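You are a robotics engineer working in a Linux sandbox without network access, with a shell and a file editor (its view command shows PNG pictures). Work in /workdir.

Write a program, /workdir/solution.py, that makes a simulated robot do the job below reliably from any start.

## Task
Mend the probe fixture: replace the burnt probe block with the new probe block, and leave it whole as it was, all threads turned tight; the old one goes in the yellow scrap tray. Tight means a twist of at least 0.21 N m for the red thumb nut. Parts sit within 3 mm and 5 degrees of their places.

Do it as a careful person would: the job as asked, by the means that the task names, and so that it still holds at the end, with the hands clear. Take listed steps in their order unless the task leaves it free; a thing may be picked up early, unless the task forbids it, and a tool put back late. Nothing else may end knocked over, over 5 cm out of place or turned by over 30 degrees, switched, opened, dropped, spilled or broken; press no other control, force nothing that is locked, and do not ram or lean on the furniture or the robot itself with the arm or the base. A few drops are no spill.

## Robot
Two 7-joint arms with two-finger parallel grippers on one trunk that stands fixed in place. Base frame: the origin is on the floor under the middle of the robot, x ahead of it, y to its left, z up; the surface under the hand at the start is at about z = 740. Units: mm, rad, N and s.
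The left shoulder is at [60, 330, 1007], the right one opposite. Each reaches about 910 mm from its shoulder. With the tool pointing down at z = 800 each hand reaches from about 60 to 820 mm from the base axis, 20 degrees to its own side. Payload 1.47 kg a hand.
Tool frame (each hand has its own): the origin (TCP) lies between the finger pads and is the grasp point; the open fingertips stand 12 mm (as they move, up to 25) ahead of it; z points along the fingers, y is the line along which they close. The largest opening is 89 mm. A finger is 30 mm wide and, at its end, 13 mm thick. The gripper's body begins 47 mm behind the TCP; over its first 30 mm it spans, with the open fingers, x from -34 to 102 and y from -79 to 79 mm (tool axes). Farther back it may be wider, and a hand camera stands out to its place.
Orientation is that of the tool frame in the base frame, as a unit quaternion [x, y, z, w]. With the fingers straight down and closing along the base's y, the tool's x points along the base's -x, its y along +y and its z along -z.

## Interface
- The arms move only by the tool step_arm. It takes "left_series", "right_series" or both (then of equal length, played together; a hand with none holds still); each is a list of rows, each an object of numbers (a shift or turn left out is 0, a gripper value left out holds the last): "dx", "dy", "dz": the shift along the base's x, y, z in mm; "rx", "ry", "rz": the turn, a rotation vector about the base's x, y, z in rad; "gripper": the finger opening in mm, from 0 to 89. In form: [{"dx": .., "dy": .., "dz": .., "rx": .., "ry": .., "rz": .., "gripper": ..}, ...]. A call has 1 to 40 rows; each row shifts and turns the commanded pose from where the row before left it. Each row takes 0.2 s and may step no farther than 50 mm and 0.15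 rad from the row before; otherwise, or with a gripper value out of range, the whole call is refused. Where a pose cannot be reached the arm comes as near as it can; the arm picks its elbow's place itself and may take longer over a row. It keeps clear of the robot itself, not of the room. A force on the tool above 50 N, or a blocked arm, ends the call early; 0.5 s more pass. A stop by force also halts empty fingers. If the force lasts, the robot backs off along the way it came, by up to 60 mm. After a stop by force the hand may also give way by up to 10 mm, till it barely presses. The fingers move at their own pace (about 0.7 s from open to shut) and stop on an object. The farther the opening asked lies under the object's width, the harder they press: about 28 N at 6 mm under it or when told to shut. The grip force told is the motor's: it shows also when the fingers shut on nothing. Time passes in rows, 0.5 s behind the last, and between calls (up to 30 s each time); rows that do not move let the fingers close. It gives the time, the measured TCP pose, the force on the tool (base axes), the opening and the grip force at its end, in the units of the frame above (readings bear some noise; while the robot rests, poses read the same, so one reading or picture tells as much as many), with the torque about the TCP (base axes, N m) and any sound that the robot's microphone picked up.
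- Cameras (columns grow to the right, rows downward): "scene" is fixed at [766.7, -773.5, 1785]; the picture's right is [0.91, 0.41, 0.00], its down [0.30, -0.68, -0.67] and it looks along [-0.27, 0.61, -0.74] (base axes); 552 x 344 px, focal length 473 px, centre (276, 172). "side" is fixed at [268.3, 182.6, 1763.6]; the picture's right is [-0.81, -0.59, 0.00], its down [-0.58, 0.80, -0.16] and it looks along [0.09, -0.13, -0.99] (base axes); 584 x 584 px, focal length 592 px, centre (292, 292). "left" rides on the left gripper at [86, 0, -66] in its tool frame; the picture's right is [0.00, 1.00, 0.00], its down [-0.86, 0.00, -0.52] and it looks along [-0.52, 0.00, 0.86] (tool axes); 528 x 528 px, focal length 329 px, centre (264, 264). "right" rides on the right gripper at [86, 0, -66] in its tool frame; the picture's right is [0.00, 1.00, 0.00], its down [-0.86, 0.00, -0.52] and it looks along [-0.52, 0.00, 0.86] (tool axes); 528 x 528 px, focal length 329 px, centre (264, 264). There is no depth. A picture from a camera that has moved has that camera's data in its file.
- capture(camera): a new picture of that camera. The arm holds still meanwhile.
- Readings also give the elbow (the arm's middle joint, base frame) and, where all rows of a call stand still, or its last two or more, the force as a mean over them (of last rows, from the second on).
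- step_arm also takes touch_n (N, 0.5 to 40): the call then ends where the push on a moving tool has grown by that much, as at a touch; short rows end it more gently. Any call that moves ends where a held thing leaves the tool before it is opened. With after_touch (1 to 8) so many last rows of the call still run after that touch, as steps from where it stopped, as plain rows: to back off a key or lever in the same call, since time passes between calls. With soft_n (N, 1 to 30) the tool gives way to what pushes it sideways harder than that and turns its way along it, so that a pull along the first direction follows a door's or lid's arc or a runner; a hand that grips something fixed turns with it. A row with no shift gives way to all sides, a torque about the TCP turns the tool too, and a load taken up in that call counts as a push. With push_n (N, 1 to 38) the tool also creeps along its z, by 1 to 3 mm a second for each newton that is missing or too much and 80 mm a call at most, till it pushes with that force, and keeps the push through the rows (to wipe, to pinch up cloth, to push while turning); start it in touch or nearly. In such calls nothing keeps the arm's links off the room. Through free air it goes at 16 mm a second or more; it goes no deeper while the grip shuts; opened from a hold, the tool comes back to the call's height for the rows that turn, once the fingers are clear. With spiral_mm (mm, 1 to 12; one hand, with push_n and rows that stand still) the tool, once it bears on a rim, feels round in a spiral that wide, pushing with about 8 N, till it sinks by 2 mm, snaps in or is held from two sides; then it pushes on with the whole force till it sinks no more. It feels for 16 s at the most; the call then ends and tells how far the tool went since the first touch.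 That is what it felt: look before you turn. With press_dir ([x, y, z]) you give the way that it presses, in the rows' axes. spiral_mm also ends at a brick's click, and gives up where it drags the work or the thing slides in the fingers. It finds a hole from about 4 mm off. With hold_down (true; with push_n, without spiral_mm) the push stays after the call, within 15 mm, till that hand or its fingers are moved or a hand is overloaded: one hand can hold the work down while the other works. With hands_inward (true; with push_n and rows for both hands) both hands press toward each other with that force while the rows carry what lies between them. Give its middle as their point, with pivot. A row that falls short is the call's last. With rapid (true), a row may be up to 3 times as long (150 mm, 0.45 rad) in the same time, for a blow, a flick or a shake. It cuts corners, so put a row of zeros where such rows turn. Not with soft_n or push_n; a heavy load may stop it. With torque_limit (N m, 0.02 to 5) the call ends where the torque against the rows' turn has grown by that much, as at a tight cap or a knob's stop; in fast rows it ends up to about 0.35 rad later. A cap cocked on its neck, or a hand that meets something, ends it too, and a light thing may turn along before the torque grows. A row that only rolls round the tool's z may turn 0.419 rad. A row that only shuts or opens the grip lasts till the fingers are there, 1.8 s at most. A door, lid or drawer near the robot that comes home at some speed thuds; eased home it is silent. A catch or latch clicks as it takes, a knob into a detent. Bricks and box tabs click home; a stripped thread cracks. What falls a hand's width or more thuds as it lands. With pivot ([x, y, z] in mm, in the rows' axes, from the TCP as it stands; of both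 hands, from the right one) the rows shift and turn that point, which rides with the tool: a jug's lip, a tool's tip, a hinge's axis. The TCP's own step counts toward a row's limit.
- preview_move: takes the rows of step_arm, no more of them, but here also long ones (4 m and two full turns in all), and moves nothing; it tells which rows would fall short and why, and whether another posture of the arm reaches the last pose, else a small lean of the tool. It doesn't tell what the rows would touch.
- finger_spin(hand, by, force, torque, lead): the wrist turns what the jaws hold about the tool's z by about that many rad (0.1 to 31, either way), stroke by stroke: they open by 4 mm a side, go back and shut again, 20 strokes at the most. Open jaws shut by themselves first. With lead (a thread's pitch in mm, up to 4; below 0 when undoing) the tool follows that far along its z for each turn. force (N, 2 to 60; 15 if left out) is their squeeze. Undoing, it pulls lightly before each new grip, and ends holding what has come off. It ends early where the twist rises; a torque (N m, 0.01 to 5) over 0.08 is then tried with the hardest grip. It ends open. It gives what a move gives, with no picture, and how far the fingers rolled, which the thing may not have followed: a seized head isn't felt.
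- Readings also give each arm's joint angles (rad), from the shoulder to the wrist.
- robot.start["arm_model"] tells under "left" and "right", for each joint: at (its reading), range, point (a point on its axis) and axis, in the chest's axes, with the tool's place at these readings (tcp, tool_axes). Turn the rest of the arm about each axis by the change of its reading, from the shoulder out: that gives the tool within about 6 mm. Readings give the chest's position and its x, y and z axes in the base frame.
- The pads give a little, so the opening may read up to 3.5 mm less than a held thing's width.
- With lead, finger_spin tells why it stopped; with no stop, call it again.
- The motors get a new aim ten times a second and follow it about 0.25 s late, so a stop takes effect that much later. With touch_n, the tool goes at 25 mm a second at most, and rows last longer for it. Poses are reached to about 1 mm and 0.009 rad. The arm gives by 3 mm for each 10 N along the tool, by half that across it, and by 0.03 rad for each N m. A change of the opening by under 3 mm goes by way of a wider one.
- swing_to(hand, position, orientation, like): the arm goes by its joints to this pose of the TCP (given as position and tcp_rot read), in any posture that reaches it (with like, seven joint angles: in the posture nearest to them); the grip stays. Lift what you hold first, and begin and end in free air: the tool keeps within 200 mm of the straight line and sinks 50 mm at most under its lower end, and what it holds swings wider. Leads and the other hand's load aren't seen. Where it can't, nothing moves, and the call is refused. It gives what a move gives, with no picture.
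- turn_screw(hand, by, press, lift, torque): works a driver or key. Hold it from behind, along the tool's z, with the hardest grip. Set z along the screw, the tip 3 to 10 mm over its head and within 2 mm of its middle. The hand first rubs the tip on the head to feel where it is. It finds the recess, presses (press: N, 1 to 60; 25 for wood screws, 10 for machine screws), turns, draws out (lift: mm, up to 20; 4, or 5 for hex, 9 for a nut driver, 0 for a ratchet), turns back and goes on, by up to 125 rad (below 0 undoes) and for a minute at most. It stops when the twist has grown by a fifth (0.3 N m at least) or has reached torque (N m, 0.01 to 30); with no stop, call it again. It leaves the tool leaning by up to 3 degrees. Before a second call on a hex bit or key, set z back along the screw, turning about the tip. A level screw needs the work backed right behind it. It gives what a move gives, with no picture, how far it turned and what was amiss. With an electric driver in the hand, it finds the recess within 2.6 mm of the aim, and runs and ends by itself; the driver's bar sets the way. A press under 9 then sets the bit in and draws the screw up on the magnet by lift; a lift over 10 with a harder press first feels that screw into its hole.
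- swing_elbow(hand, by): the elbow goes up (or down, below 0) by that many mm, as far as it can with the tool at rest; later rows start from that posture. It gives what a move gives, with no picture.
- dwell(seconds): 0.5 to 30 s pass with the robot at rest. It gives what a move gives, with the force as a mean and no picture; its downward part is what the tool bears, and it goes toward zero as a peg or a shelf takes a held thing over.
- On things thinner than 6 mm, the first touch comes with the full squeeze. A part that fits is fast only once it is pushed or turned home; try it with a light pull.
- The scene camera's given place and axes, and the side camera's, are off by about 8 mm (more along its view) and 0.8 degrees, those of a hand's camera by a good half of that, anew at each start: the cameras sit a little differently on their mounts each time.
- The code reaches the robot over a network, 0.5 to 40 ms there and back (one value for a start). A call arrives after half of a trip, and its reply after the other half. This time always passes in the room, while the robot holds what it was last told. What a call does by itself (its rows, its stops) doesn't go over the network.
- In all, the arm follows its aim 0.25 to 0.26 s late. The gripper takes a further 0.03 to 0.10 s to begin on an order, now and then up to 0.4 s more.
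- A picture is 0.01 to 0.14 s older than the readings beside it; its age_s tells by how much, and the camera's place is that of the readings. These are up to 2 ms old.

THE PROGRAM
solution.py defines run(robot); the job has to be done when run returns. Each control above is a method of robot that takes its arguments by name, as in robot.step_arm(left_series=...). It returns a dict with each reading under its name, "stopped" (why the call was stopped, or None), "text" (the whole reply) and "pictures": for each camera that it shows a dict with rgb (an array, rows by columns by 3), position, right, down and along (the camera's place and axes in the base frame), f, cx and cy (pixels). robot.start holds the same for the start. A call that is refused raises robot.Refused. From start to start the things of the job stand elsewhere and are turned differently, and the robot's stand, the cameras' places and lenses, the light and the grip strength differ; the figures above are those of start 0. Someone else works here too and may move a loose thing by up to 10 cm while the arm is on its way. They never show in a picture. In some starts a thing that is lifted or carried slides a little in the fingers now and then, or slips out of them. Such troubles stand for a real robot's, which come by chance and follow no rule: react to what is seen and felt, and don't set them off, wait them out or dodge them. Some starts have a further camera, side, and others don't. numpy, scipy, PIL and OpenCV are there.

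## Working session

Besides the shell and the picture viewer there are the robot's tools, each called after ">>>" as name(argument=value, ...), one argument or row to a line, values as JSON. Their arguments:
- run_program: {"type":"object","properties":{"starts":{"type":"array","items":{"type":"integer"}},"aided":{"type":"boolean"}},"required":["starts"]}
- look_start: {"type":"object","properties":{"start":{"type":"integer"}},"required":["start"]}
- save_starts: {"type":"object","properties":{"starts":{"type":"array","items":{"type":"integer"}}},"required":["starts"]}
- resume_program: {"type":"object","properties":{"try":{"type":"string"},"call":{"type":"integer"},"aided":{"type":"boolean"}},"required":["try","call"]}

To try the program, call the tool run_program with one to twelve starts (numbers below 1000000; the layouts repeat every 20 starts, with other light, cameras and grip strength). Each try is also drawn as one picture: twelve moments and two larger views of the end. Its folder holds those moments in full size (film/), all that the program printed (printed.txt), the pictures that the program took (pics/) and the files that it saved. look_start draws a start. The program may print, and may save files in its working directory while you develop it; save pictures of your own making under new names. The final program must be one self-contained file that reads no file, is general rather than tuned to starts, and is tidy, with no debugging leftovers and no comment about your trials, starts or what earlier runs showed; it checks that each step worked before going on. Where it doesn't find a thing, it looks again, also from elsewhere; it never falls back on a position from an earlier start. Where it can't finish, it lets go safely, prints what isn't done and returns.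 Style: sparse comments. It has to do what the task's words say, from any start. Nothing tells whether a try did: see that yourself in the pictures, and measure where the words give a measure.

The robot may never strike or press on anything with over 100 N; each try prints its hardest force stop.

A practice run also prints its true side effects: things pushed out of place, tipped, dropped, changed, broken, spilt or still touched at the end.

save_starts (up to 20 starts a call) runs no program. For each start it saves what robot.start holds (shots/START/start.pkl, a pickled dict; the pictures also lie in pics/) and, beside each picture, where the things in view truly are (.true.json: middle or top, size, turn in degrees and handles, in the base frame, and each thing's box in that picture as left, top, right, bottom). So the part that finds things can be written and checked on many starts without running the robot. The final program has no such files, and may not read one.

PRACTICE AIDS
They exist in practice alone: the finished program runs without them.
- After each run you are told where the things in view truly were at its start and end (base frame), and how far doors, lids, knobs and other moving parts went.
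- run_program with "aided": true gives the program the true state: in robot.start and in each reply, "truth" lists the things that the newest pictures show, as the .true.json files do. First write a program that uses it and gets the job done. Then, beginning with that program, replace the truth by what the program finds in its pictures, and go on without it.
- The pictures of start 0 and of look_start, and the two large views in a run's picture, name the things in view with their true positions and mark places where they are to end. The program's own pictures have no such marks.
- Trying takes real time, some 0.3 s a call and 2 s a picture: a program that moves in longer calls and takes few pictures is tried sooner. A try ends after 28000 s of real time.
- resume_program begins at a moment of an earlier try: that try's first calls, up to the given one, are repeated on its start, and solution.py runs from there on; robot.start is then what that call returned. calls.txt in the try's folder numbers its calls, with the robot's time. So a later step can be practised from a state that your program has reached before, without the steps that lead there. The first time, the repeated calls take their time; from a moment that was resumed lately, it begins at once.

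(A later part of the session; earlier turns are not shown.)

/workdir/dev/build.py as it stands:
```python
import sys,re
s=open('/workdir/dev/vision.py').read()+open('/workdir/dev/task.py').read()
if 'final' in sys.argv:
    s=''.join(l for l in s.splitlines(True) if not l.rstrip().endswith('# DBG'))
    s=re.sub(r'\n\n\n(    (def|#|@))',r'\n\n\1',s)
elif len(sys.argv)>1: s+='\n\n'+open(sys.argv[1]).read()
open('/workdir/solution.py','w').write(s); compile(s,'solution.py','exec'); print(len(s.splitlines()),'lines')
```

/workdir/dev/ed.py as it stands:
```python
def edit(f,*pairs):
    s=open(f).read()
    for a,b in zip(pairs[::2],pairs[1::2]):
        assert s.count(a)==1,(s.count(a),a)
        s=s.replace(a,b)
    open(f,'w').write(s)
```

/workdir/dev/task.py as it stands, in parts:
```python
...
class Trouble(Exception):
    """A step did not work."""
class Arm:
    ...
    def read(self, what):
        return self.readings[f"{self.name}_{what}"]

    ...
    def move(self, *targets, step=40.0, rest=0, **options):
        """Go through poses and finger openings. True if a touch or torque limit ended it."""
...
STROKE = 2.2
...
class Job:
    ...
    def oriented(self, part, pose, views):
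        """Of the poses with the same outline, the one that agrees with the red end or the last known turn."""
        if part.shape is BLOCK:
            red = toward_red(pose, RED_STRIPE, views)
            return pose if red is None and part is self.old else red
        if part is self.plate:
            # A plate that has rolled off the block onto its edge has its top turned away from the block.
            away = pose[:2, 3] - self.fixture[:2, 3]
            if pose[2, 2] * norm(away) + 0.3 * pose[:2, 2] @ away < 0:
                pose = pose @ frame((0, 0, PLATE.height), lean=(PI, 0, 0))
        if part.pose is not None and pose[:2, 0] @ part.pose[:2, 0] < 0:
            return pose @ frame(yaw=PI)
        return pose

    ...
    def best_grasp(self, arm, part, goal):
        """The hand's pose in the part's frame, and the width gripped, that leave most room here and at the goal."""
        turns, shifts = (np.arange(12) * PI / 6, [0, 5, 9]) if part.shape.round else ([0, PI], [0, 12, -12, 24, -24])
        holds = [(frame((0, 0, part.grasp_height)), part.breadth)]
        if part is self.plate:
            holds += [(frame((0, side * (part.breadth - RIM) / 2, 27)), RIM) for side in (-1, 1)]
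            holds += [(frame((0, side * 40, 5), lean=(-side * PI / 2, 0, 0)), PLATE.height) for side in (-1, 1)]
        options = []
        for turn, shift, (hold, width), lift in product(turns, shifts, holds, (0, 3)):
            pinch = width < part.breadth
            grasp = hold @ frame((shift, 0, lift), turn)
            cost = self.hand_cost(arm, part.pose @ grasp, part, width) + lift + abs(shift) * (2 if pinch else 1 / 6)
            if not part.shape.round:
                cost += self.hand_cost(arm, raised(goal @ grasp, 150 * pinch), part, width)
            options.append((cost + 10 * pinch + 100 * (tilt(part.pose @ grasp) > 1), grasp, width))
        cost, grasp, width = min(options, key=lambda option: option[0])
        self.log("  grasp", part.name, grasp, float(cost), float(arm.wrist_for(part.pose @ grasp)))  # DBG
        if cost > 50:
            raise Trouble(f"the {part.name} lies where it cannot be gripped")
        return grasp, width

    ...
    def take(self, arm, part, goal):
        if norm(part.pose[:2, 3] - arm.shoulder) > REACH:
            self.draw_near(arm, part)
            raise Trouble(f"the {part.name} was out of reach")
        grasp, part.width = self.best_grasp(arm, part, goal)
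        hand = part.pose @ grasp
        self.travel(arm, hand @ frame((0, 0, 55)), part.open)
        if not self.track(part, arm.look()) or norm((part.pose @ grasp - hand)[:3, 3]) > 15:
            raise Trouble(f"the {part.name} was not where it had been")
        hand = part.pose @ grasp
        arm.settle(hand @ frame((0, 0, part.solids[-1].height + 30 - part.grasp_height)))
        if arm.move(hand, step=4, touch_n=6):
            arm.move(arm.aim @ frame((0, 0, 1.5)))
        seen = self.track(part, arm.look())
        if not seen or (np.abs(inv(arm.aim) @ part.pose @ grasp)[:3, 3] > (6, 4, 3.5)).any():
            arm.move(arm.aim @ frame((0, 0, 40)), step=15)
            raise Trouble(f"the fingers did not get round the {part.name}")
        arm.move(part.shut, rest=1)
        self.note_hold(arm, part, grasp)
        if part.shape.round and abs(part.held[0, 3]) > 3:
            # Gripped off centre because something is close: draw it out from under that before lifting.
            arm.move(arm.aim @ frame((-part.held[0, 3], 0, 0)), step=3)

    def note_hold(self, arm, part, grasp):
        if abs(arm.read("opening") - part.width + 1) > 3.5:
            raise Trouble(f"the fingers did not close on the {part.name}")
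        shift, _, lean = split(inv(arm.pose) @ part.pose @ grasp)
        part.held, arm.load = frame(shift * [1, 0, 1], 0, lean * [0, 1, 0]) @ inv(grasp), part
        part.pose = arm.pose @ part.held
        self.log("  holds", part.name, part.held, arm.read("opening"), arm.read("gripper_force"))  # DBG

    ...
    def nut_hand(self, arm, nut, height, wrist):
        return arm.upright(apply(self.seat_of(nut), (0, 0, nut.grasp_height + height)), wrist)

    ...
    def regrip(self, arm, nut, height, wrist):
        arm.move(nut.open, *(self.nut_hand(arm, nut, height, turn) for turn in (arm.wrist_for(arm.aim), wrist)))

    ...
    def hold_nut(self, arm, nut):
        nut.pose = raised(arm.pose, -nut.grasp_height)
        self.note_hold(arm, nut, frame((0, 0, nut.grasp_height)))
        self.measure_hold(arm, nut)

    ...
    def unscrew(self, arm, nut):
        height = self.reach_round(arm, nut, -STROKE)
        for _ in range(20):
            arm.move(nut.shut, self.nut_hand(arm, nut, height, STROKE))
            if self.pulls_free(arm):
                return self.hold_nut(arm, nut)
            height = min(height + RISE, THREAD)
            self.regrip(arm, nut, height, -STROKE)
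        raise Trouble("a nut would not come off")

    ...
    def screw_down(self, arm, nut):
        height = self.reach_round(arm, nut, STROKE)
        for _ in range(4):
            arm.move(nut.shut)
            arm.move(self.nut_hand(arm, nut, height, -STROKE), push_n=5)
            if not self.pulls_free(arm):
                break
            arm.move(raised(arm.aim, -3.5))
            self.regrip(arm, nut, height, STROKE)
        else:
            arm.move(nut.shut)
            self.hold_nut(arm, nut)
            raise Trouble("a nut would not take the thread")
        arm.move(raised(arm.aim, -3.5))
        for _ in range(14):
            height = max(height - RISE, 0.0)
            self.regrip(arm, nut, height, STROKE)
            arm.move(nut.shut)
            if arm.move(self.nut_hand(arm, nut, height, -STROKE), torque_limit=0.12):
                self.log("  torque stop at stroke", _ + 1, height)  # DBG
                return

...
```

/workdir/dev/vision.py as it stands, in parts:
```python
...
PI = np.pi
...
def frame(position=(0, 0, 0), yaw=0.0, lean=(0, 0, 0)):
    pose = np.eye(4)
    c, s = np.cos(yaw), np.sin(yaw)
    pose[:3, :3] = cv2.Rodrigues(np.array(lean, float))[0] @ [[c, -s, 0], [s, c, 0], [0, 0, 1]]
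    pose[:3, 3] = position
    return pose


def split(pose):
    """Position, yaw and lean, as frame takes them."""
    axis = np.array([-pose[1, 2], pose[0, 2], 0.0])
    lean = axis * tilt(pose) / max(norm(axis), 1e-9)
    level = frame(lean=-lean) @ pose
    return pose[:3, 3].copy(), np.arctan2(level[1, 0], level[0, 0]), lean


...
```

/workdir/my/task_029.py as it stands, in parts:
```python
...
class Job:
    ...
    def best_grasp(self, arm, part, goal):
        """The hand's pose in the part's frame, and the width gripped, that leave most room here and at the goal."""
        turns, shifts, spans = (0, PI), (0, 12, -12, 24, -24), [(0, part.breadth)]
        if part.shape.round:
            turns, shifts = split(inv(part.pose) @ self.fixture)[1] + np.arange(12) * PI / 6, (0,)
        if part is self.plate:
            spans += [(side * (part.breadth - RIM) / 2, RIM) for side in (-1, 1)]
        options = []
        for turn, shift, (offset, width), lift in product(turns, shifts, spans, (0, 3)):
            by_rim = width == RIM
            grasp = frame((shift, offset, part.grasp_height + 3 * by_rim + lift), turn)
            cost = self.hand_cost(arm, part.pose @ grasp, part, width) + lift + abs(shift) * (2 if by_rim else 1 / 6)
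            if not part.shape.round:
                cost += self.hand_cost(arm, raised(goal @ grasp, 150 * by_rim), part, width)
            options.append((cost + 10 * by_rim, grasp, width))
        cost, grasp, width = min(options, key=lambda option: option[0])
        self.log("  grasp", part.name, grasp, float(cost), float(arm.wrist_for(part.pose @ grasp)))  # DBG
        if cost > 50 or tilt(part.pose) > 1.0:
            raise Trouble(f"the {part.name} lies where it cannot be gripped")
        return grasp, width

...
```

```bash
cd /workdir && cat dev/tail.py dev/tail_nut.py dev/rec.py dev/draw.py dev/ed.py my/stats.py; ls runs | tail -20; diff <(sed -n '/^# Moving/,/^def run/p' runs/034_start152/solution.py) <(sed -n '/^# Moving/,/^def run/p' dev/task.py)
```

```text
import pickle as _pk
_rec, _n = [], {}
_vi, _fit, _run = View.__init__, fit, run
def _view_init(self, picture, camera):
    _vi(self, picture, camera)
    self.key = np.array(picture["position"])
View.__init__ = _view_init
def fit(model, pose, views, spread, reach=10.0, mount_spread=None):
    import sys
    mount = views[0].camera.mount.copy()
    out = _fit(model, pose, views, spread, reach, mount_spread)
    names = {id(v): k for k, v in globals().items() if isinstance(v, Shape)}
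    _rec.append(dict(by=sys._getframe(1).f_code.co_name, model=[(names.get(id(s), 'POCKET'), t) for s, t in model], pose=pose, views=[v.key for v in views], spread=spread, reach=reach, ms=mount_spread, mount=mount, balance=views[0].camera.balance, out=out))
    return out
def run(robot):
    try: _run(robot)
    finally: _pk.dump(_rec, open('fits.pkl', 'wb'))
_calls = []
_call = Arm.call
def _rec_call(self, control, **a):
    reply = _call(self, control, **a)
    _calls.append((self.name, control, {k: (len(v) if k.endswith('series') else v) for k, v in a.items()}, {k: v for k, v in reply.items() if k not in ('pictures', 'text')}, reply['text'][-150:]))
    return reply
Arm.call = _rec_call
_run2 = run
def run(robot):
    try: _run2(robot)
    finally: _pk.dump(_calls, open('calls.pkl', 'wb'))
import random as _rnd
_rng = _rnd.SystemRandom()
def _off(self, arm, nut):
    if self.on_stud(arm, nut):
        self.unscrew(arm, nut)
    self.bring(arm, nut, self.seat_of(nut) @ frame((0, -52, -32)))
Job.take_nut_off = _off
_steps = Job.steps
def _nudge(self):
    arm = self.left
    for nut, s in zip(self.nuts, (1, -1)):
        x, y = s * _rng.uniform(66, 76), -_rng.uniform(35, 44)
        self.log("NUDGE", x, y); print("nut at %.0f %.0f" % (x, y))
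        self.bring(arm, nut, self.fixture @ frame((x, y, 0)))
def _st(self):
    s = _steps(self)
    return s[:5] + [("nudge", lambda: _nudge(self))] + s[7:]
Job.steps = _st
import sys,pickle,glob,json,numpy as np
sys.path.insert(0,'/workdir/dev')
from draw import *
ns={}
exec(open('/workdir/dev/vision.py').read()+open('/workdir/dev/task.py').read(),ns)
globals().update({k:v for k,v in ns.items() if not k.startswith('__')})
class Run:
    def __init__(s,name):
        s.dir=glob.glob('/workdir/runs/*%s'%name)[-1] if '_' not in name else '/workdir/runs/'+name
        s.fits=pickle.load(open(s.dir+'/fits.pkl','rb'))
        s.files=sorted(glob.glob(s.dir+'/pics/*left.png')+glob.glob(s.dir+'/pics/*right.png'))
        s.pos=np.array([json.load(open(f[:-4]+'.json'))['position'] for f in s.files])
    def file(s,key,after=0):
        d=np.linalg.norm(s.pos-key,axis=1); return s.files[int(d.argmin())]
    def views(s,r):
        out=[]
        cam=None
        for k in r['views']:
            p=picture(s.file(k))
            if cam is None: cam=Camera(p); cam.balance=r['balance']; cam.mount=r['mount'].copy()
            v=View(p,cam); v.file=s.file(k); out.append(v)
        return out
    def model(s,r): return [(IN_POCKET[0][0] if n=='POCKET' else ns[n],t) for n,t in r['model']]
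def show(w): return "[%.1f %.1f %.1f y%.1f t%.1f]" % (*w[:3, 3], np.degrees(split(w)[1]), np.degrees(tilt(w)))
import numpy as np, cv2
from PIL import Image
def draw(v,items,apply,scale=2,mask=None,crop=None):
    im=np.clip(v.rgb/v.level*.6,0,1)
    if mask: im[...,2]=np.clip(im[...,2]+.35*v.masks[mask],0,1)
    im=cv2.resize((im*255).astype(np.uint8),None,fx=scale,fy=scale,interpolation=cv2.INTER_CUBIC)
    S=lambda p:((p+.5)*scale-.5)
    for shape,pose in items:
        h=cv2.convexHull(v.project(apply(pose,shape.vertices)).astype(np.float32))[:,0]
        cv2.polylines(im,[np.round(S(h)*16).astype(np.int32)],True,(0,255,255),1,cv2.LINE_AA,4)
        p,f,n,w,_=v.edges(shape,pose,3)
        for q in f: cv2.circle(im,tuple(np.round(S(q)*16).astype(int)),24,(255,0,255),-1,cv2.LINE_AA,4)
    if crop: im=im[int(crop[1]*scale):int(crop[3]*scale),int(crop[0]*scale):int(crop[2]*scale)]
    return im
def sheet(ims,cols,out):
    h=max(i.shape[0] for i in ims); w=max(i.shape[1] for i in ims)
    M=np.zeros((h*((len(ims)+cols-1)//cols),w*cols,3),np.uint8)
    for k,i in enumerate(ims): M[k//cols*h:k//cols*h+i.shape[0],k%cols*w:k%cols*w+i.shape[1]]=i
    Image.fromarray(M).save(out)
import json,glob
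def picture(f):
    f=f[:-4] if f.endswith('.png') else f
    p={k:(np.array(v) if isinstance(v,list) else v) for k,v in json.load(open(f+'.json')).items()}
    p['rgb']=np.array(Image.open(f+'.png').convert('RGB')); return p
def pics(run,cam=''): return sorted(glob.glob(glob.glob('/workdir/runs/%03d_*'%run)[0]+'/pics/*%s.png'%cam))
def edit(f,*pairs):
    s=open(f).read()
    for a,b in zip(pairs[::2],pairs[1::2]):
        assert s.count(a)==1,(s.count(a),a)
        s=s.replace(a,b)
    open(f,'w').write(s)
import glob,re,sys,os,numpy as np
for pat in sys.argv[1:]:
  for d in sorted(glob.glob('/workdir/runs/%s_*'%pat)):
    f=d+'/log.txt' if os.path.exists(d+'/log.txt') else d+'/printed.txt'
    t=open(f).read()
    secs=re.split(r'\d+ == ',t)
    pulls=[s.count('pull') for s in secs if 'nut' in s.split('\n')[0]]
    grip=re.findall(r'holds (\w+ \w+) .*\] \S+ (\S+)',t)
    spins=[re.findall(r'spin (\S+) (\d)',s) for s in secs if s.startswith('screw')]
    tr=[float(x) for x in re.findall(r'track .*\] (\S+)',t)]
    m=re.search(r'coarse .*\] (\S+)',t); c=re.search(r'touched (\S+) .*?\] (\S+)',t); rc=re.search(r'right camera .*?\] (\S+)',t)
    print(d[-11:].lstrip('_/'),pulls,'grip',[g for _,g in grip[:3]],'spins',[(len(s),s[-1][0]) if s else None for s in spins],'stop',re.findall(r'stroke (\d+)',t),'coarse',m and m.group(1),'cal',c and c.groups(),rc and rc.group(1),'mintrack',sorted(tr)[:2],'spiral',t.count('spiral'))
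033_start148
033_start149
033_start150
033_start151
034_start152
034_start153
034_start154
034_start155
034_start156
034_start157
034_start158
034_start159
034_start166
034_start171
034_start175
034_start177
035_start141
035_start145
035_start150
035_start166
417c417
<         turns, shifts = (np.arange(12) * PI / 6, [0]) if part.shape.round else ([0, PI], [0, 12, -12, 24, -24])
---
>         turns, shifts = (np.arange(12) * PI / 6, [0, 5, 9]) if part.shape.round else ([0, PI], [0, 12, -12, 24, -24])
466a467,469
>         if part.shape.round and abs(part.held[0, 3]) > 3:
>             # Gripped off centre because something is close: draw it out from under that before lifting.
>             arm.move(arm.aim @ frame((-part.held[0, 3], 0, 0)), step=3)
```

```bash
cd /workdir && cp dev/task.py my/task_035.py && python3 - <<'E'
import sys; sys.path.insert(0,'dev')
from ed import edit
edit('dev/task.py',
"""        turns, shifts = (np.arange(12) * PI / 6, [0, 5, 9]) if part.shape.round else ([0, PI], [0, 12, -12, 24, -24])
""","""        turns, shifts = ([0, PI], [0, 12, -12, 24, -24])
        if part.shape.round:
            turns, shifts = np.arange(12) * PI / 6, [0, 5, -5, 10, -10]
""",
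"grasp = hold @ frame((shift, 0, lift), turn)","grasp = hold @ frame(yaw=turn) @ frame((shift, 0, lift))",
"""        if part is self.plate:
            # A plate that has rolled""","""        if part.shape.round:
            position, _, lean = split(pose)
            return frame(position, split(self.fixture)[1], lean)
        if part is self.plate:
            # A plate that has rolled""",
"""            arm.move(nut.shut)
            arm.move(self.nut_hand(arm, nut, height, -STROKE), push_n=5)
""","""            self.close_on(arm, nut)
            arm.move(self.nut_hand(arm, nut, height, -STROKE), push_n=5)
""",
"""            self.regrip(arm, nut, height, STROKE)
            arm.move(nut.shut)
            if arm.move""","""            self.regrip(arm, nut, height, STROKE)
            self.close_on(arm, nut)
            if arm.move""",
"""        arm.move(part.shut, rest=1)
        self.note_hold(arm, part, grasp)
""","""        self.close_on(arm, part)
        self.note_hold(arm, part, grasp)
""",
"""    def note_hold(self, arm, part, grasp):
        if abs(arm.read("opening") - part.width + 1) > 3.5:
            raise Trouble(f"the fingers did not close on the {part.name}")
""","""    def close_on(self, arm, part):
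        arm.move(part.shut, rest=1)
        if abs(arm.read("opening") - part.width + 1) > 3.5:
            raise Trouble(f"the fingers did not close on the {part.name}")

    def note_hold(self, arm, part, grasp):
""",
"""        else:
            arm.move(nut.shut)
            self.hold_nut(arm, nut)""","""        else:
            self.close_on(arm, nut)
            self.hold_nut(arm, nut)""",
"""            arm.move(nut.shut, self.nut_hand(arm, nut, height, STROKE))
""","""            self.close_on(arm, nut)
            arm.move(self.nut_hand(arm, nut, height, STROKE))
""")
E
cat dev/tail.py dev/tail_nut.py > my/tail_tmp.py && python3 dev/build.py my/tail_tmp.py; grep -n "pull\|holds" runs/034_start152/log.txt | head -40
```

```text
1152 lines
14:68   pull -6.10 0.00 28.50
15:76   pull -5.50 0.00 27.20
16:84   pull -4.30 0.00 28.10
17:92   pull 0.00 0.00 27.30
18:100   pull -1.80 0.00 28.00
19:107   pull -3.80 0.00 27.50
20:115   pull -3.70 0.00 27.20
21:124   pull -5.60 0.00 27.80
22:132   pull -1.60 2.90 27.20
23:132   holds thumb nut [0.2 0.0 -30.0 y0.0 t0.0] 27.20 24.70
29:162   pull -8.10 0.00 27.60
30:170   pull -6.90 0.00 28.10
31:178   pull -4.80 0.00 27.20
32:187   pull -3.90 0.00 27.60
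33:195   pull -7.10 0.00 27.90
34:203   pull -6.60 0.00 27.20
35:212   pull -10.00 0.00 27.80
36:221   pull -5.70 0.00 27.50
37:229   pull -0.60 2.60 27.60
38:229   holds thumb nut [0.1 0.0 -30.0 y0.0 t0.0] 27.60 24.80
48:256   holds guard plate [0.5 0.0 -24.6 y0.0 t0.1] 56.40 27.20
64:311   holds burnt block [0.9 0.0 -36.3 y-180.0 t0.9] 44.00 27.40
74:347   holds new block [-0.7 0.0 -36.4 y-180.0 t0.1] 43.80 22.20
84:392   holds guard plate [0.2 0.0 -24.7 y0.0 t0.4] 56.30 22.50
94:428   holds thumb nut [0.4 0.0 -30.0 y-90.0 t0.1] 27.50 24.40
100:461   pull 0.30 0.00 27.40
110:592   holds thumb nut [-0.2 0.0 -30.3 y-90.0 t0.2] 27.70 27.00
116:620   pull -0.10 0.10 27.50
```

>>> run_program(
  starts=[141,145,150,166],
  aided=true,
)

```text
start 141: the program ran to its end; ended at 716 s after 417 calls; force stops 0; side effects: none; picture: runs/036_start141/film.png
truly, at the start (base frame, mm): new probe block middle [643.0, 246.0, 758.0], turned -133.0 degrees; guard plate middle [547.0, 20.0, 817.0], turned -90.0 degrees; red thumb nut middle [547.0, 92.0, 832.0], turned -90.0 degrees; red thumb nut middle [547.0, -52.0, 832.0], turned -90.0 degrees; burnt probe block middle [547.0, 20.0, 808.0], turned -90.0 degrees; scrap tray top [547.0, -260.0, 744.0], turned -90.0 degrees; yellow scrap tray middle [547.0, -260.0, 754.0], turned -90.0 degrees
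truly, at the end (base frame, mm): new probe block middle [643.0, 246.0, 758.0], turned -133.0 degrees; guard plate middle [546.0, 21.0, 817.0], turned -90.0 degrees; red thumb nut middle [547.0, 92.0, 832.0], turned -79.0 degrees; red thumb nut middle [547.0, -52.0, 832.0], turned -98.0 degrees; burnt probe block middle [547.0, 20.0, 808.0], turned -90.0 degrees; scrap tray top [547.0, -260.0, 744.0], turned -90.0 degrees; blue power relay middle [597.0, -460.0, 755.0], turned -78.0 degrees; yellow scrap tray middle [547.0, -260.0, 754.0], turned -90.0 degrees
nut at 69 -36
nut at -76 -42
404 the fingers did not get round the thumb nut
The new block is fitted, both nuts are tight and the burnt block is in the scrap tray.

start 145: the program ran to its end; ended at 676 s after 389 calls; force stops 0; side effects: none; picture: runs/036_start145/film.png
truly, at the start (base frame, mm): new probe block middle [491.0, 237.0, 758.0], turned -159.0 degrees; guard plate middle [397.0, -80.0, 817.0], turned -90.0 degrees; red thumb nut middle [397.0, -8.0, 832.0], turned -90.0 degrees; red thumb nut middle [397.0, -152.0, 832.0], turned -90.0 degrees; burnt probe block middle [397.0, -80.0, 808.0], turned -90.0 degrees; scrap tray top [397.0, -360.0, 744.0], turned -90.0 degrees; yellow scrap tray middle [397.0, -360.0, 754.0], turned -90.0 degrees; leaflet middle [697.0, -20.0, 873.0], turned -99.0 degrees; blue power relay middle [447.0, -560.0, 755.0], turned -78.0 degrees
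truly, at the end (base frame, mm): new probe block middle [491.0, 237.0, 758.0], turned -159.0 degrees; guard plate middle [397.0, -80.0, 817.0], turned -90.0 degrees; red thumb nut middle [397.0, -8.0, 832.0], turned -119.0 degrees; red thumb nut middle [397.0, -152.0, 832.0], turned -109.0 degrees; burnt probe block middle [397.0, -80.0, 808.0], turned -90.0 degrees; scrap tray top [397.0, -360.0, 744.0], turned -90.0 degrees; blue power relay middle [447.0, -560.0, 755.0], turned -78.0 degrees; yellow scrap tray middle [397.0, -360.0, 754.0], turned -90.0 degrees; leaflet middle [697.0, -20.0, 873.0], turned -99.0 degrees
nut at 72 -38
nut at -69 -36
The new block is fitted, both nuts are tight and the burnt block is in the scrap tray.

start 150: the program ran to its end; ended at 807 s after 424 calls; force stops 0; side effects: none; picture: runs/036_start150/film.png
truly, at the start (base frame, mm): new probe block middle [421.0, 242.0, 758.0], turned -152.0 degrees; guard plate middle [397.0, 20.0, 817.0], turned -90.0 degrees; red thumb nut middle [397.0, 92.0, 832.0], turned -90.0 degrees; red thumb nut middle [397.0, -52.0, 832.0], turned -90.0 degrees; burnt probe block middle [397.0, 20.0, 808.0], turned -90.0 degrees; scrap tray top [397.0, -260.0, 744.0], turned -90.0 degrees; leaflet middle [755.0, 151.0, 873.0], turned -82.0 degrees; yellow scrap tray middle [397.0, -260.0, 754.0], turned -90.0 degrees
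truly, at the end (base frame, mm): new probe block middle [421.0, 242.0, 758.0], turned -152.0 degrees; guard plate middle [396.0, 20.0, 817.0], turned -90.0 degrees; red thumb nut middle [397.0, 92.0, 832.0], turned -106.0 degrees; red thumb nut middle [397.0, -52.0, 832.0], turned -167.0 degrees; burnt probe block middle [397.0, 20.0, 808.0], turned -90.0 degrees; scrap tray top [397.0, -260.0, 744.0], turned -90.0 degrees; blue power relay middle [447.0, -460.0, 755.0], turned -78.0 degrees; yellow scrap tray middle [397.0, -260.0, 754.0], turned -90.0 degrees; leaflet middle [755.0, 151.0, 873.0], turned -82.0 degrees
nut at 67 -39
nut at -67 -36
The new block is fitted, both nuts are tight and the burnt block is in the scrap tray.

start 166: the program ran to its end; ended at 685 s after 394 calls; force stops 0; side effects: none; picture: runs/036_start166/film.png
truly, at the start (base frame, mm): new probe block middle [596.0, -6.0, 758.0], turned 141.0 degrees; guard plate middle [447.0, 20.0, 817.0], turned -90.0 degrees; red thumb nut middle [447.0, 92.0, 832.0], turned -90.0 degrees; red thumb nut middle [447.0, -52.0, 832.0], turned -90.0 degrees; burnt probe block middle [447.0, 20.0, 808.0], turned -90.0 degrees; scrap tray top [447.0, -260.0, 744.0], turned -90.0 degrees; yellow scrap tray middle [447.0, -260.0, 754.0], turned -90.0 degrees; blue power relay middle [497.0, -460.0, 755.0], turned -78.0 degrees
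truly, at the end (base frame, mm): new probe block middle [596.0, -6.0, 758.0], turned 141.0 degrees; guard plate middle [447.0, 20.0, 817.0], turned -90.0 degrees; red thumb nut middle [447.0, 92.0, 832.0], turned -170.0 degrees; red thumb nut middle [447.0, -52.0, 832.0], turned -79.0 degrees; burnt probe block middle [447.0, 20.0, 808.0], turned -90.0 degrees; scrap tray top [447.0, -260.0, 744.0], turned -90.0 degrees; blue power relay middle [497.0, -460.0, 755.0], turned -78.0 degrees; yellow scrap tray middle [447.0, -260.0, 754.0], turned -90.0 degrees
nut at 68 -40
nut at -72 -39
The new block is fitted, both nuts are tight and the burnt block is in the scrap tray.
```

```bash
cd /workdir && python3 dev/build.py dev/tail.py && cp dev/task.py my/task_037.py
```

```text
1134 lines
```

>>> run_program(
  starts=[180,181,182,183,184,185,186,187,188,189,190,191],
)

```text
start 180: the program ran to its end; ended at 753 s after 424 calls; force stops 0; side effects: none; picture: runs/037_start180/film.png
truly, at the start (base frame, mm): new probe block middle [496.0, 316.0, 758.0], turned 66.0 degrees; guard plate middle [447.0, 20.0, 817.0], turned -90.0 degrees; red thumb nut middle [447.0, 92.0, 832.0], turned -90.0 degrees; red thumb nut middle [447.0, -52.0, 832.0], turned -90.0 degrees; burnt probe block middle [447.0, 20.0, 808.0], turned -90.0 degrees; scrap tray top [447.0, -260.0, 744.0], turned -90.0 degrees; yellow scrap tray middle [447.0, -260.0, 754.0], turned -90.0 degrees; leaflet middle [733.0, 12.0, 873.0], turned -106.0 degrees
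truly, at the end (base frame, mm): new probe block middle [447.0, 21.0, 808.0], turned -90.0 degrees; guard plate middle [447.0, 21.0, 817.0], turned -90.0 degrees; red thumb nut middle [447.0, 92.0, 832.0], turned -110.0 degrees; red thumb nut middle [447.0, -52.0, 832.0], turned -67.0 degrees; burnt probe block middle [448.0, -262.0, 762.0], turned -89.0 degrees; scrap tray top [447.0, -260.0, 744.0], turned -90.0 degrees; blue power relay middle [497.0, -460.0, 755.0], turned -78.0 degrees; yellow scrap tray middle [447.0, -260.0, 754.0], turned -90.0 degrees
The new block is fitted, both nuts are tight and the burnt block is in the scrap tray.

start 181: the program ran to its end; ended at 734 s after 415 calls; force stops 0; side effects: none; picture: runs/037_start181/film.png
truly, at the start (base frame, mm): new probe block middle [643.0, 246.0, 758.0], turned -133.0 degrees; guard plate middle [547.0, 20.0, 817.0], turned -90.0 degrees; red thumb nut middle [547.0, 92.0, 832.0], turned -90.0 degrees; red thumb nut middle [547.0, -52.0, 832.0], turned -90.0 degrees; burnt probe block middle [547.0, 20.0, 808.0], turned -90.0 degrees; scrap tray top [547.0, -260.0, 744.0], turned -90.0 degrees; yellow scrap tray middle [547.0, -260.0, 754.0], turned -90.0 degrees
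truly, at the end (base frame, mm): new probe block middle [547.0, 20.0, 808.0], turned -90.0 degrees; guard plate middle [547.0, 20.0, 817.0], turned -90.0 degrees; red thumb nut middle [547.0, 92.0, 832.0], turned -119.0 degrees; red thumb nut middle [547.0, -52.0, 832.0], turned -110.0 degrees; burnt probe block middle [548.0, -260.0, 762.0], turned -90.0 degrees; scrap tray top [547.0, -260.0, 744.0], turned -90.0 degrees; blue power relay middle [597.0, -460.0, 755.0], turned -78.0 degrees; yellow scrap tray middle [547.0, -260.0, 754.0], turned -90.0 degrees
The new block is fitted, both nuts are tight and the burnt block is in the scrap tray.

start 182: the program ran to its end; ended at 703 s after 418 calls; force stops 0; side effects: none; picture: runs/037_start182/film.png
truly, at the start (base frame, mm): new probe block middle [475.0, 231.0, 758.0], turned 127.0 degrees; guard plate middle [547.0, 20.0, 817.0], turned -90.0 degrees; red thumb nut middle [547.0, 92.0, 832.0], turned -90.0 degrees; red thumb nut middle [547.0, -52.0, 832.0], turned -90.0 degrees; burnt probe block middle [547.0, 20.0, 808.0], turned -90.0 degrees; scrap tray top [547.0, -260.0, 744.0], turned -90.0 degrees; yellow scrap tray middle [547.0, -260.0, 754.0], turned -90.0 degrees
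truly, at the end (base frame, mm): new probe block middle [547.0, 20.0, 808.0], turned -90.0 degrees; guard plate middle [547.0, 21.0, 817.0], turned -90.0 degrees; red thumb nut middle [547.0, 92.0, 832.0], turned -109.0 degrees; red thumb nut middle [547.0, -52.0, 832.0], turned -132.0 degrees; burnt probe block middle [548.0, -259.0, 762.0], turned -90.0 degrees; scrap tray top [547.0, -260.0, 744.0], turned -90.0 degrees; blue power relay middle [597.0, -460.0, 755.0], turned -78.0 degrees; yellow scrap tray middle [547.0, -260.0, 754.0], turned -90.0 degrees
The new block is fitted, both nuts are tight and the burnt block is in the scrap tray.

start 183: the program ran to its end; ended at 782 s after 448 calls; force stops 0; side effects: none; picture: runs/037_start183/film.png
truly, at the start (base frame, mm): new probe block middle [517.0, 221.0, 758.0], turned 176.0 degrees; guard plate middle [397.0, 20.0, 817.0], turned -90.0 degrees; red thumb nut middle [397.0, 92.0, 832.0], turned -90.0 degrees; red thumb nut middle [397.0, -52.0, 832.0], turned -90.0 degrees; burnt probe block middle [397.0, 20.0, 808.0], turned -90.0 degrees; scrap tray top [397.0, -260.0, 744.0], turned -90.0 degrees; yellow scrap tray middle [397.0, -260.0, 754.0], turned -90.0 degrees; leaflet middle [739.0, 29.0, 873.0], turned -92.0 degrees
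truly, at the end (base frame, mm): new probe block middle [397.0, 20.0, 808.0], turned -90.0 degrees; guard plate middle [397.0, 20.0, 817.0], turned -90.0 degrees; red thumb nut middle [397.0, 92.0, 832.0], turned -103.0 degrees; red thumb nut middle [397.0, -52.0, 832.0], turned -123.0 degrees; burnt probe block middle [396.0, -261.0, 762.0], turned -90.0 degrees; scrap tray top [397.0, -260.0, 744.0], turned -90.0 degrees; blue power relay middle [447.0, -460.0, 755.0], turned -78.0 degrees; yellow scrap tray middle [397.0, -260.0, 754.0], turned -90.0 degrees
375 stopped in row 10 (left hand): the held thing left the tool; the comma
The new block is fitted, both nuts are tight and the burnt block is in the scrap tray.

start 184: the program ran to its end; ended at 704 s after 423 calls; force stops 0; side effects: none; picture: runs/037_start184/film.png
truly, at the start (base frame, mm): new probe block middle [686.0, 257.0, 758.0], turned -89.0 degrees; guard plate middle [547.0, 20.0, 817.0], turned -90.0 degrees; red thumb nut middle [547.0, 92.0, 832.0], turned -90.0 degrees; red thumb nut middle [547.0, -52.0, 832.0], turned -90.0 degrees; burnt probe block middle [547.0, 20.0, 808.0], turned -90.0 degrees; scrap tray top [547.0, -260.0, 744.0], turned -90.0 degrees; yellow scrap tray middle [547.0, -260.0, 754.0], turned -90.0 degrees; blue power relay middle [597.0, -460.0, 755.0], turned -78.0 degrees
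truly, at the end (base frame, mm): new probe block middle [547.0, 21.0, 808.0], turned -90.0 degrees; guard plate middle [547.0, 20.0, 817.0], turned -90.0 degrees; red thumb nut middle [547.0, 92.0, 832.0], turned -115.0 degrees; red thumb nut middle [547.0, -52.0, 832.0], turned -132.0 degrees; burnt probe block middle [547.0, -260.0, 762.0], turned -90.0 degrees; scrap tray top [547.0, -260.0, 744.0], turned -90.0 degrees; blue power relay middle [597.0, -460.0, 755.0], turned -78.0 degrees; yellow scrap tray middle [547.0, -260.0, 754.0], turned -90.0 degrees
The new block is fitted, both nuts are tight and the burnt block is in the scrap tray.

start 185: the program ran to its end; ended at 708 s after 417 calls; force stops 0; side effects: none; picture: runs/037_start185/film.png
truly, at the start (base frame, mm): new probe block middle [491.0, 237.0, 758.0], turned -159.0 degrees; guard plate middle [397.0, -80.0, 817.0], turned -90.0 degrees; red thumb nut middle [397.0, -8.0, 832.0], turned -90.0 degrees; red thumb nut middle [397.0, -152.0, 832.0], turned -90.0 degrees; burnt probe block middle [397.0, -80.0, 808.0], turned -90.0 degrees; scrap tray top [397.0, -360.0, 744.0], turned -90.0 degrees; yellow scrap tray middle [397.0, -360.0, 754.0], turned -90.0 degrees; blue power relay middle [447.0, -560.0, 755.0], turned -78.0 degrees; leaflet middle [697.0, -20.0, 873.0], turned -99.0 degrees
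truly, at the end (base frame, mm): new probe block middle [397.0, -80.0, 808.0], turned -90.0 degrees; guard plate middle [397.0, -80.0, 817.0], turned -90.0 degrees; red thumb nut middle [397.0, -8.0, 832.0], turned -106.0 degrees; red thumb nut middle [397.0, -152.0, 832.0], turned -84.0 degrees; burnt probe block middle [398.0, -360.0, 762.0], turned -90.0 degrees; scrap tray top [397.0, -360.0, 744.0], turned -90.0 degrees; blue power relay middle [447.0, -560.0, 755.0], turned -78.0 degrees; yellow scrap tray middle [397.0, -360.0, 754.0], turned -90.0 degrees; leaflet middle [697.0, -20.0, 873.0], turned -99.0 degrees
The new block is fitted, both nuts are tight and the burnt block is in the scrap tray.

start 186: the program ran to its end; ended at 844 s after 526 calls; force stops 0; side effects: none; picture: runs/037_start186/film.png
truly, at the start (base frame, mm): new probe block middle [596.0, -6.0, 758.0], turned 141.0 degrees; guard plate middle [447.0, 20.0, 817.0], turned -90.0 degrees; red thumb nut middle [447.0, 92.0, 832.0], turned -90.0 degrees; red thumb nut middle [447.0, -52.0, 832.0], turned -90.0 degrees; burnt probe block middle [447.0, 20.0, 808.0], turned -90.0 degrees; scrap tray top [447.0, -260.0, 744.0], turned -90.0 degrees; yellow scrap tray middle [447.0, -260.0, 754.0], turned -90.0 degrees
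truly, at the end (base frame, mm): new probe block middle [447.0, 20.0, 808.0], turned -90.0 degrees; guard plate middle [448.0, 19.0, 817.0], turned -90.0 degrees; red thumb nut middle [447.0, 92.0, 832.0], turned -108.0 degrees; red thumb nut middle [447.0, -52.0, 832.0], turned -125.0 degrees; burnt probe block middle [446.0, -262.0, 762.0], turned -90.0 degrees; scrap tray top [447.0, -260.0, 744.0], turned -90.0 degrees; blue power relay middle [497.0, -460.0, 755.0], turned -78.0 degrees; yellow scrap tray middle [447.0, -260.0, 754.0], turned -90.0 degrees
278 stopped in row 6 (left hand): the held thing left the tool; the comman
407 stopped in row 7 (left hand): the held thing left the tool; the comman
446 stopped in row 10 (left hand): the held thing left the tool; the comma
482 stopped in row 9 (left hand): the held thing left the tool; the comman
The new block is fitted, both nuts are tight and the burnt block is in the scrap tray.

start 187: the program ran to its end; ended at 764 s after 431 calls; force stops 0; side effects: none; picture: runs/037_start187/film.png
truly, at the start (base frame, mm): new probe block middle [522.0, 127.0, 758.0], turned 121.0 degrees; guard plate middle [397.0, -80.0, 817.0], turned -90.0 degrees; red thumb nut middle [397.0, -8.0, 832.0], turned -90.0 degrees; red thumb nut middle [397.0, -152.0, 832.0], turned -90.0 degrees; burnt probe block middle [397.0, -80.0, 808.0], turned -90.0 degrees; scrap tray top [397.0, -360.0, 744.0], turned -90.0 degrees; yellow scrap tray middle [397.0, -360.0, 754.0], turned -90.0 degrees; leaflet middle [727.0, -105.0, 873.0], turned -93.0 degrees; blue power relay middle [447.0, -560.0, 755.0], turned -78.0 degrees
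truly, at the end (base frame, mm): new probe block middle [397.0, -80.0, 808.0], turned -90.0 degrees; guard plate middle [397.0, -80.0, 817.0], turned -90.0 degrees; red thumb nut middle [397.0, -8.0, 832.0], turned -104.0 degrees; red thumb nut middle [397.0, -152.0, 832.0], turned -81.0 degrees; burnt probe block middle [398.0, -360.0, 762.0], turned -90.0 degrees; scrap tray top [397.0, -360.0, 744.0], turned -90.0 degrees; blue power relay middle [447.0, -560.0, 755.0], turned -78.0 degrees; yellow scrap tray middle [397.0, -360.0, 754.0], turned -90.0 degrees
439 the guard plate did not go down into its place
The new block is fitted, both nuts are tight and the burnt block is in the scrap tray.

start 188: the program ran to its end; ended at 746 s after 415 calls; force stops 0; side effects: none; picture: runs/037_start188/film.png
truly, at the start (base frame, mm): new probe block middle [390.0, 253.0, 758.0], turned 20.0 degrees; guard plate middle [447.0, 20.0, 817.0], turned -90.0 degrees; red thumb nut middle [447.0, 92.0, 832.0], turned -90.0 degrees; red thumb nut middle [447.0, -52.0, 832.0], turned -90.0 degrees; burnt probe block middle [447.0, 20.0, 808.0], turned -90.0 degrees; scrap tray top [447.0, -260.0, 744.0], turned -90.0 degrees; yellow scrap tray middle [447.0, -260.0, 754.0], turned -90.0 degrees; leaflet middle [736.0, -21.0, 873.0], turned -96.0 degrees; blue power relay middle [497.0, -460.0, 755.0], turned -78.0 degrees
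truly, at the end (base frame, mm): new probe block middle [447.0, 21.0, 808.0], turned -90.0 degrees; guard plate middle [447.0, 20.0, 817.0], turned -90.0 degrees; red thumb nut middle [447.0, 92.0, 832.0], turned -114.0 degrees; red thumb nut middle [447.0, -52.0, 832.0], turned -124.0 degrees; burnt probe block middle [447.0, -261.0, 762.0], turned -90.0 degrees; scrap tray top [447.0, -260.0, 744.0], turned -90.0 degrees; blue power relay middle [497.0, -460.0, 755.0], turned -78.0 degrees; yellow scrap tray middle [447.0, -260.0, 754.0], turned -90.0 degrees
The new block is fitted, both nuts are tight and the burnt block is in the scrap tray.

start 189: the program ran to its end; ended at 815 s after 428 calls; force stops 0; side effects: none; picture: runs/037_start189/film.png
truly, at the start (base frame, mm): new probe block middle [627.0, 170.0, 758.0], turned 141.0 degrees; guard plate middle [497.0, -30.0, 817.0], turned -90.0 degrees; red thumb nut middle [497.0, 42.0, 832.0], turned -90.0 degrees; red thumb nut middle [497.0, -102.0, 832.0], turned -90.0 degrees; burnt probe block middle [497.0, -30.0, 808.0], turned -90.0 degrees; scrap tray top [497.0, -310.0, 744.0], turned -90.0 degrees; yellow scrap tray middle [497.0, -310.0, 754.0], turned -90.0 degrees
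truly, at the end (base frame, mm): new probe block middle [497.0, -30.0, 808.0], turned -90.0 degrees; guard plate middle [496.0, -30.0, 817.0], turned -90.0 degrees; red thumb nut middle [497.0, 42.0, 832.0], turned -107.0 degrees; red thumb nut middle [497.0, -102.0, 832.0], turned -126.0 degrees; burnt probe block middle [496.0, -310.0, 762.0], turned -90.0 degrees; scrap tray top [497.0, -310.0, 744.0], turned -90.0 degrees; blue power relay middle [547.0, -510.0, 755.0], turned -78.0 degrees; yellow scrap tray middle [497.0, -310.0, 754.0], turned -90.0 degrees
The new block is fitted, both nuts are tight and the burnt block is in the scrap tray.

start 190: the program ran to its end; ended at 719 s after 422 calls; force stops 0; side effects: none; picture: runs/037_start190/film.png
truly, at the start (base frame, mm): new probe block middle [421.0, 242.0, 758.0], turned -152.0 degrees; guard plate middle [397.0, 20.0, 817.0], turned -90.0 degrees; red thumb nut middle [397.0, 92.0, 832.0], turned -90.0 degrees; red thumb nut middle [397.0, -52.0, 832.0], turned -90.0 degrees; burnt probe block middle [397.0, 20.0, 808.0], turned -90.0 degrees; scrap tray top [397.0, -260.0, 744.0], turned -90.0 degrees; yellow scrap tray middle [397.0, -260.0, 754.0], turned -90.0 degrees; leaflet middle [755.0, 151.0, 873.0], turned -82.0 degrees
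truly, at the end (base frame, mm): new probe block middle [397.0, 20.0, 808.0], turned -90.0 degrees; guard plate middle [398.0, 21.0, 817.0], turned -90.0 degrees; red thumb nut middle [397.0, 92.0, 832.0], turned -108.0 degrees; red thumb nut middle [397.0, -52.0, 832.0], turned -124.0 degrees; burnt probe block middle [398.0, -261.0, 762.0], turned -90.0 degrees; scrap tray top [397.0, -260.0, 744.0], turned -90.0 degrees; blue power relay middle [447.0, -460.0, 755.0], turned -78.0 degrees; yellow scrap tray middle [397.0, -260.0, 754.0], turned -90.0 degrees; leaflet middle [755.0, 151.0, 873.0], turned -82.0 degrees
The new block is fitted, both nuts are tight and the burnt block is in the scrap tray.

start 191: the program ran to its end; ended at 739 s after 422 calls; force stops 0; side effects: none; picture: runs/037_start191/film.png
truly, at the start (base frame, mm): new probe block middle [717.0, 349.0, 758.0], turned 124.0 degrees; guard plate middle [497.0, 70.0, 817.0], turned -90.0 degrees; red thumb nut middle [497.0, 142.0, 832.0], turned -90.0 degrees; red thumb nut middle [497.0, -2.0, 832.0], turned -90.0 degrees; burnt probe block middle [497.0, 70.0, 808.0], turned -90.0 degrees; scrap tray top [497.0, -210.0, 744.0], turned -90.0 degrees; yellow scrap tray middle [497.0, -210.0, 754.0], turned -90.0 degrees
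truly, at the end (base frame, mm): new probe block middle [497.0, 71.0, 808.0], turned -90.0 degrees; guard plate middle [496.0, 69.0, 817.0], turned -90.0 degrees; red thumb nut middle [497.0, 142.0, 832.0], turned -110.0 degrees; red thumb nut middle [497.0, -2.0, 832.0], turned -133.0 degrees; burnt probe block middle [497.0, -212.0, 762.0], turned -90.0 degrees; scrap tray top [497.0, -210.0, 744.0], turned -90.0 degrees; blue power relay middle [547.0, -410.0, 755.0], turned -78.0 degrees; yellow scrap tray middle [497.0, -210.0, 754.0], turned -90.0 degrees
The new block is fitted, both nuts are tight and the burnt block is in the scrap tray.
```

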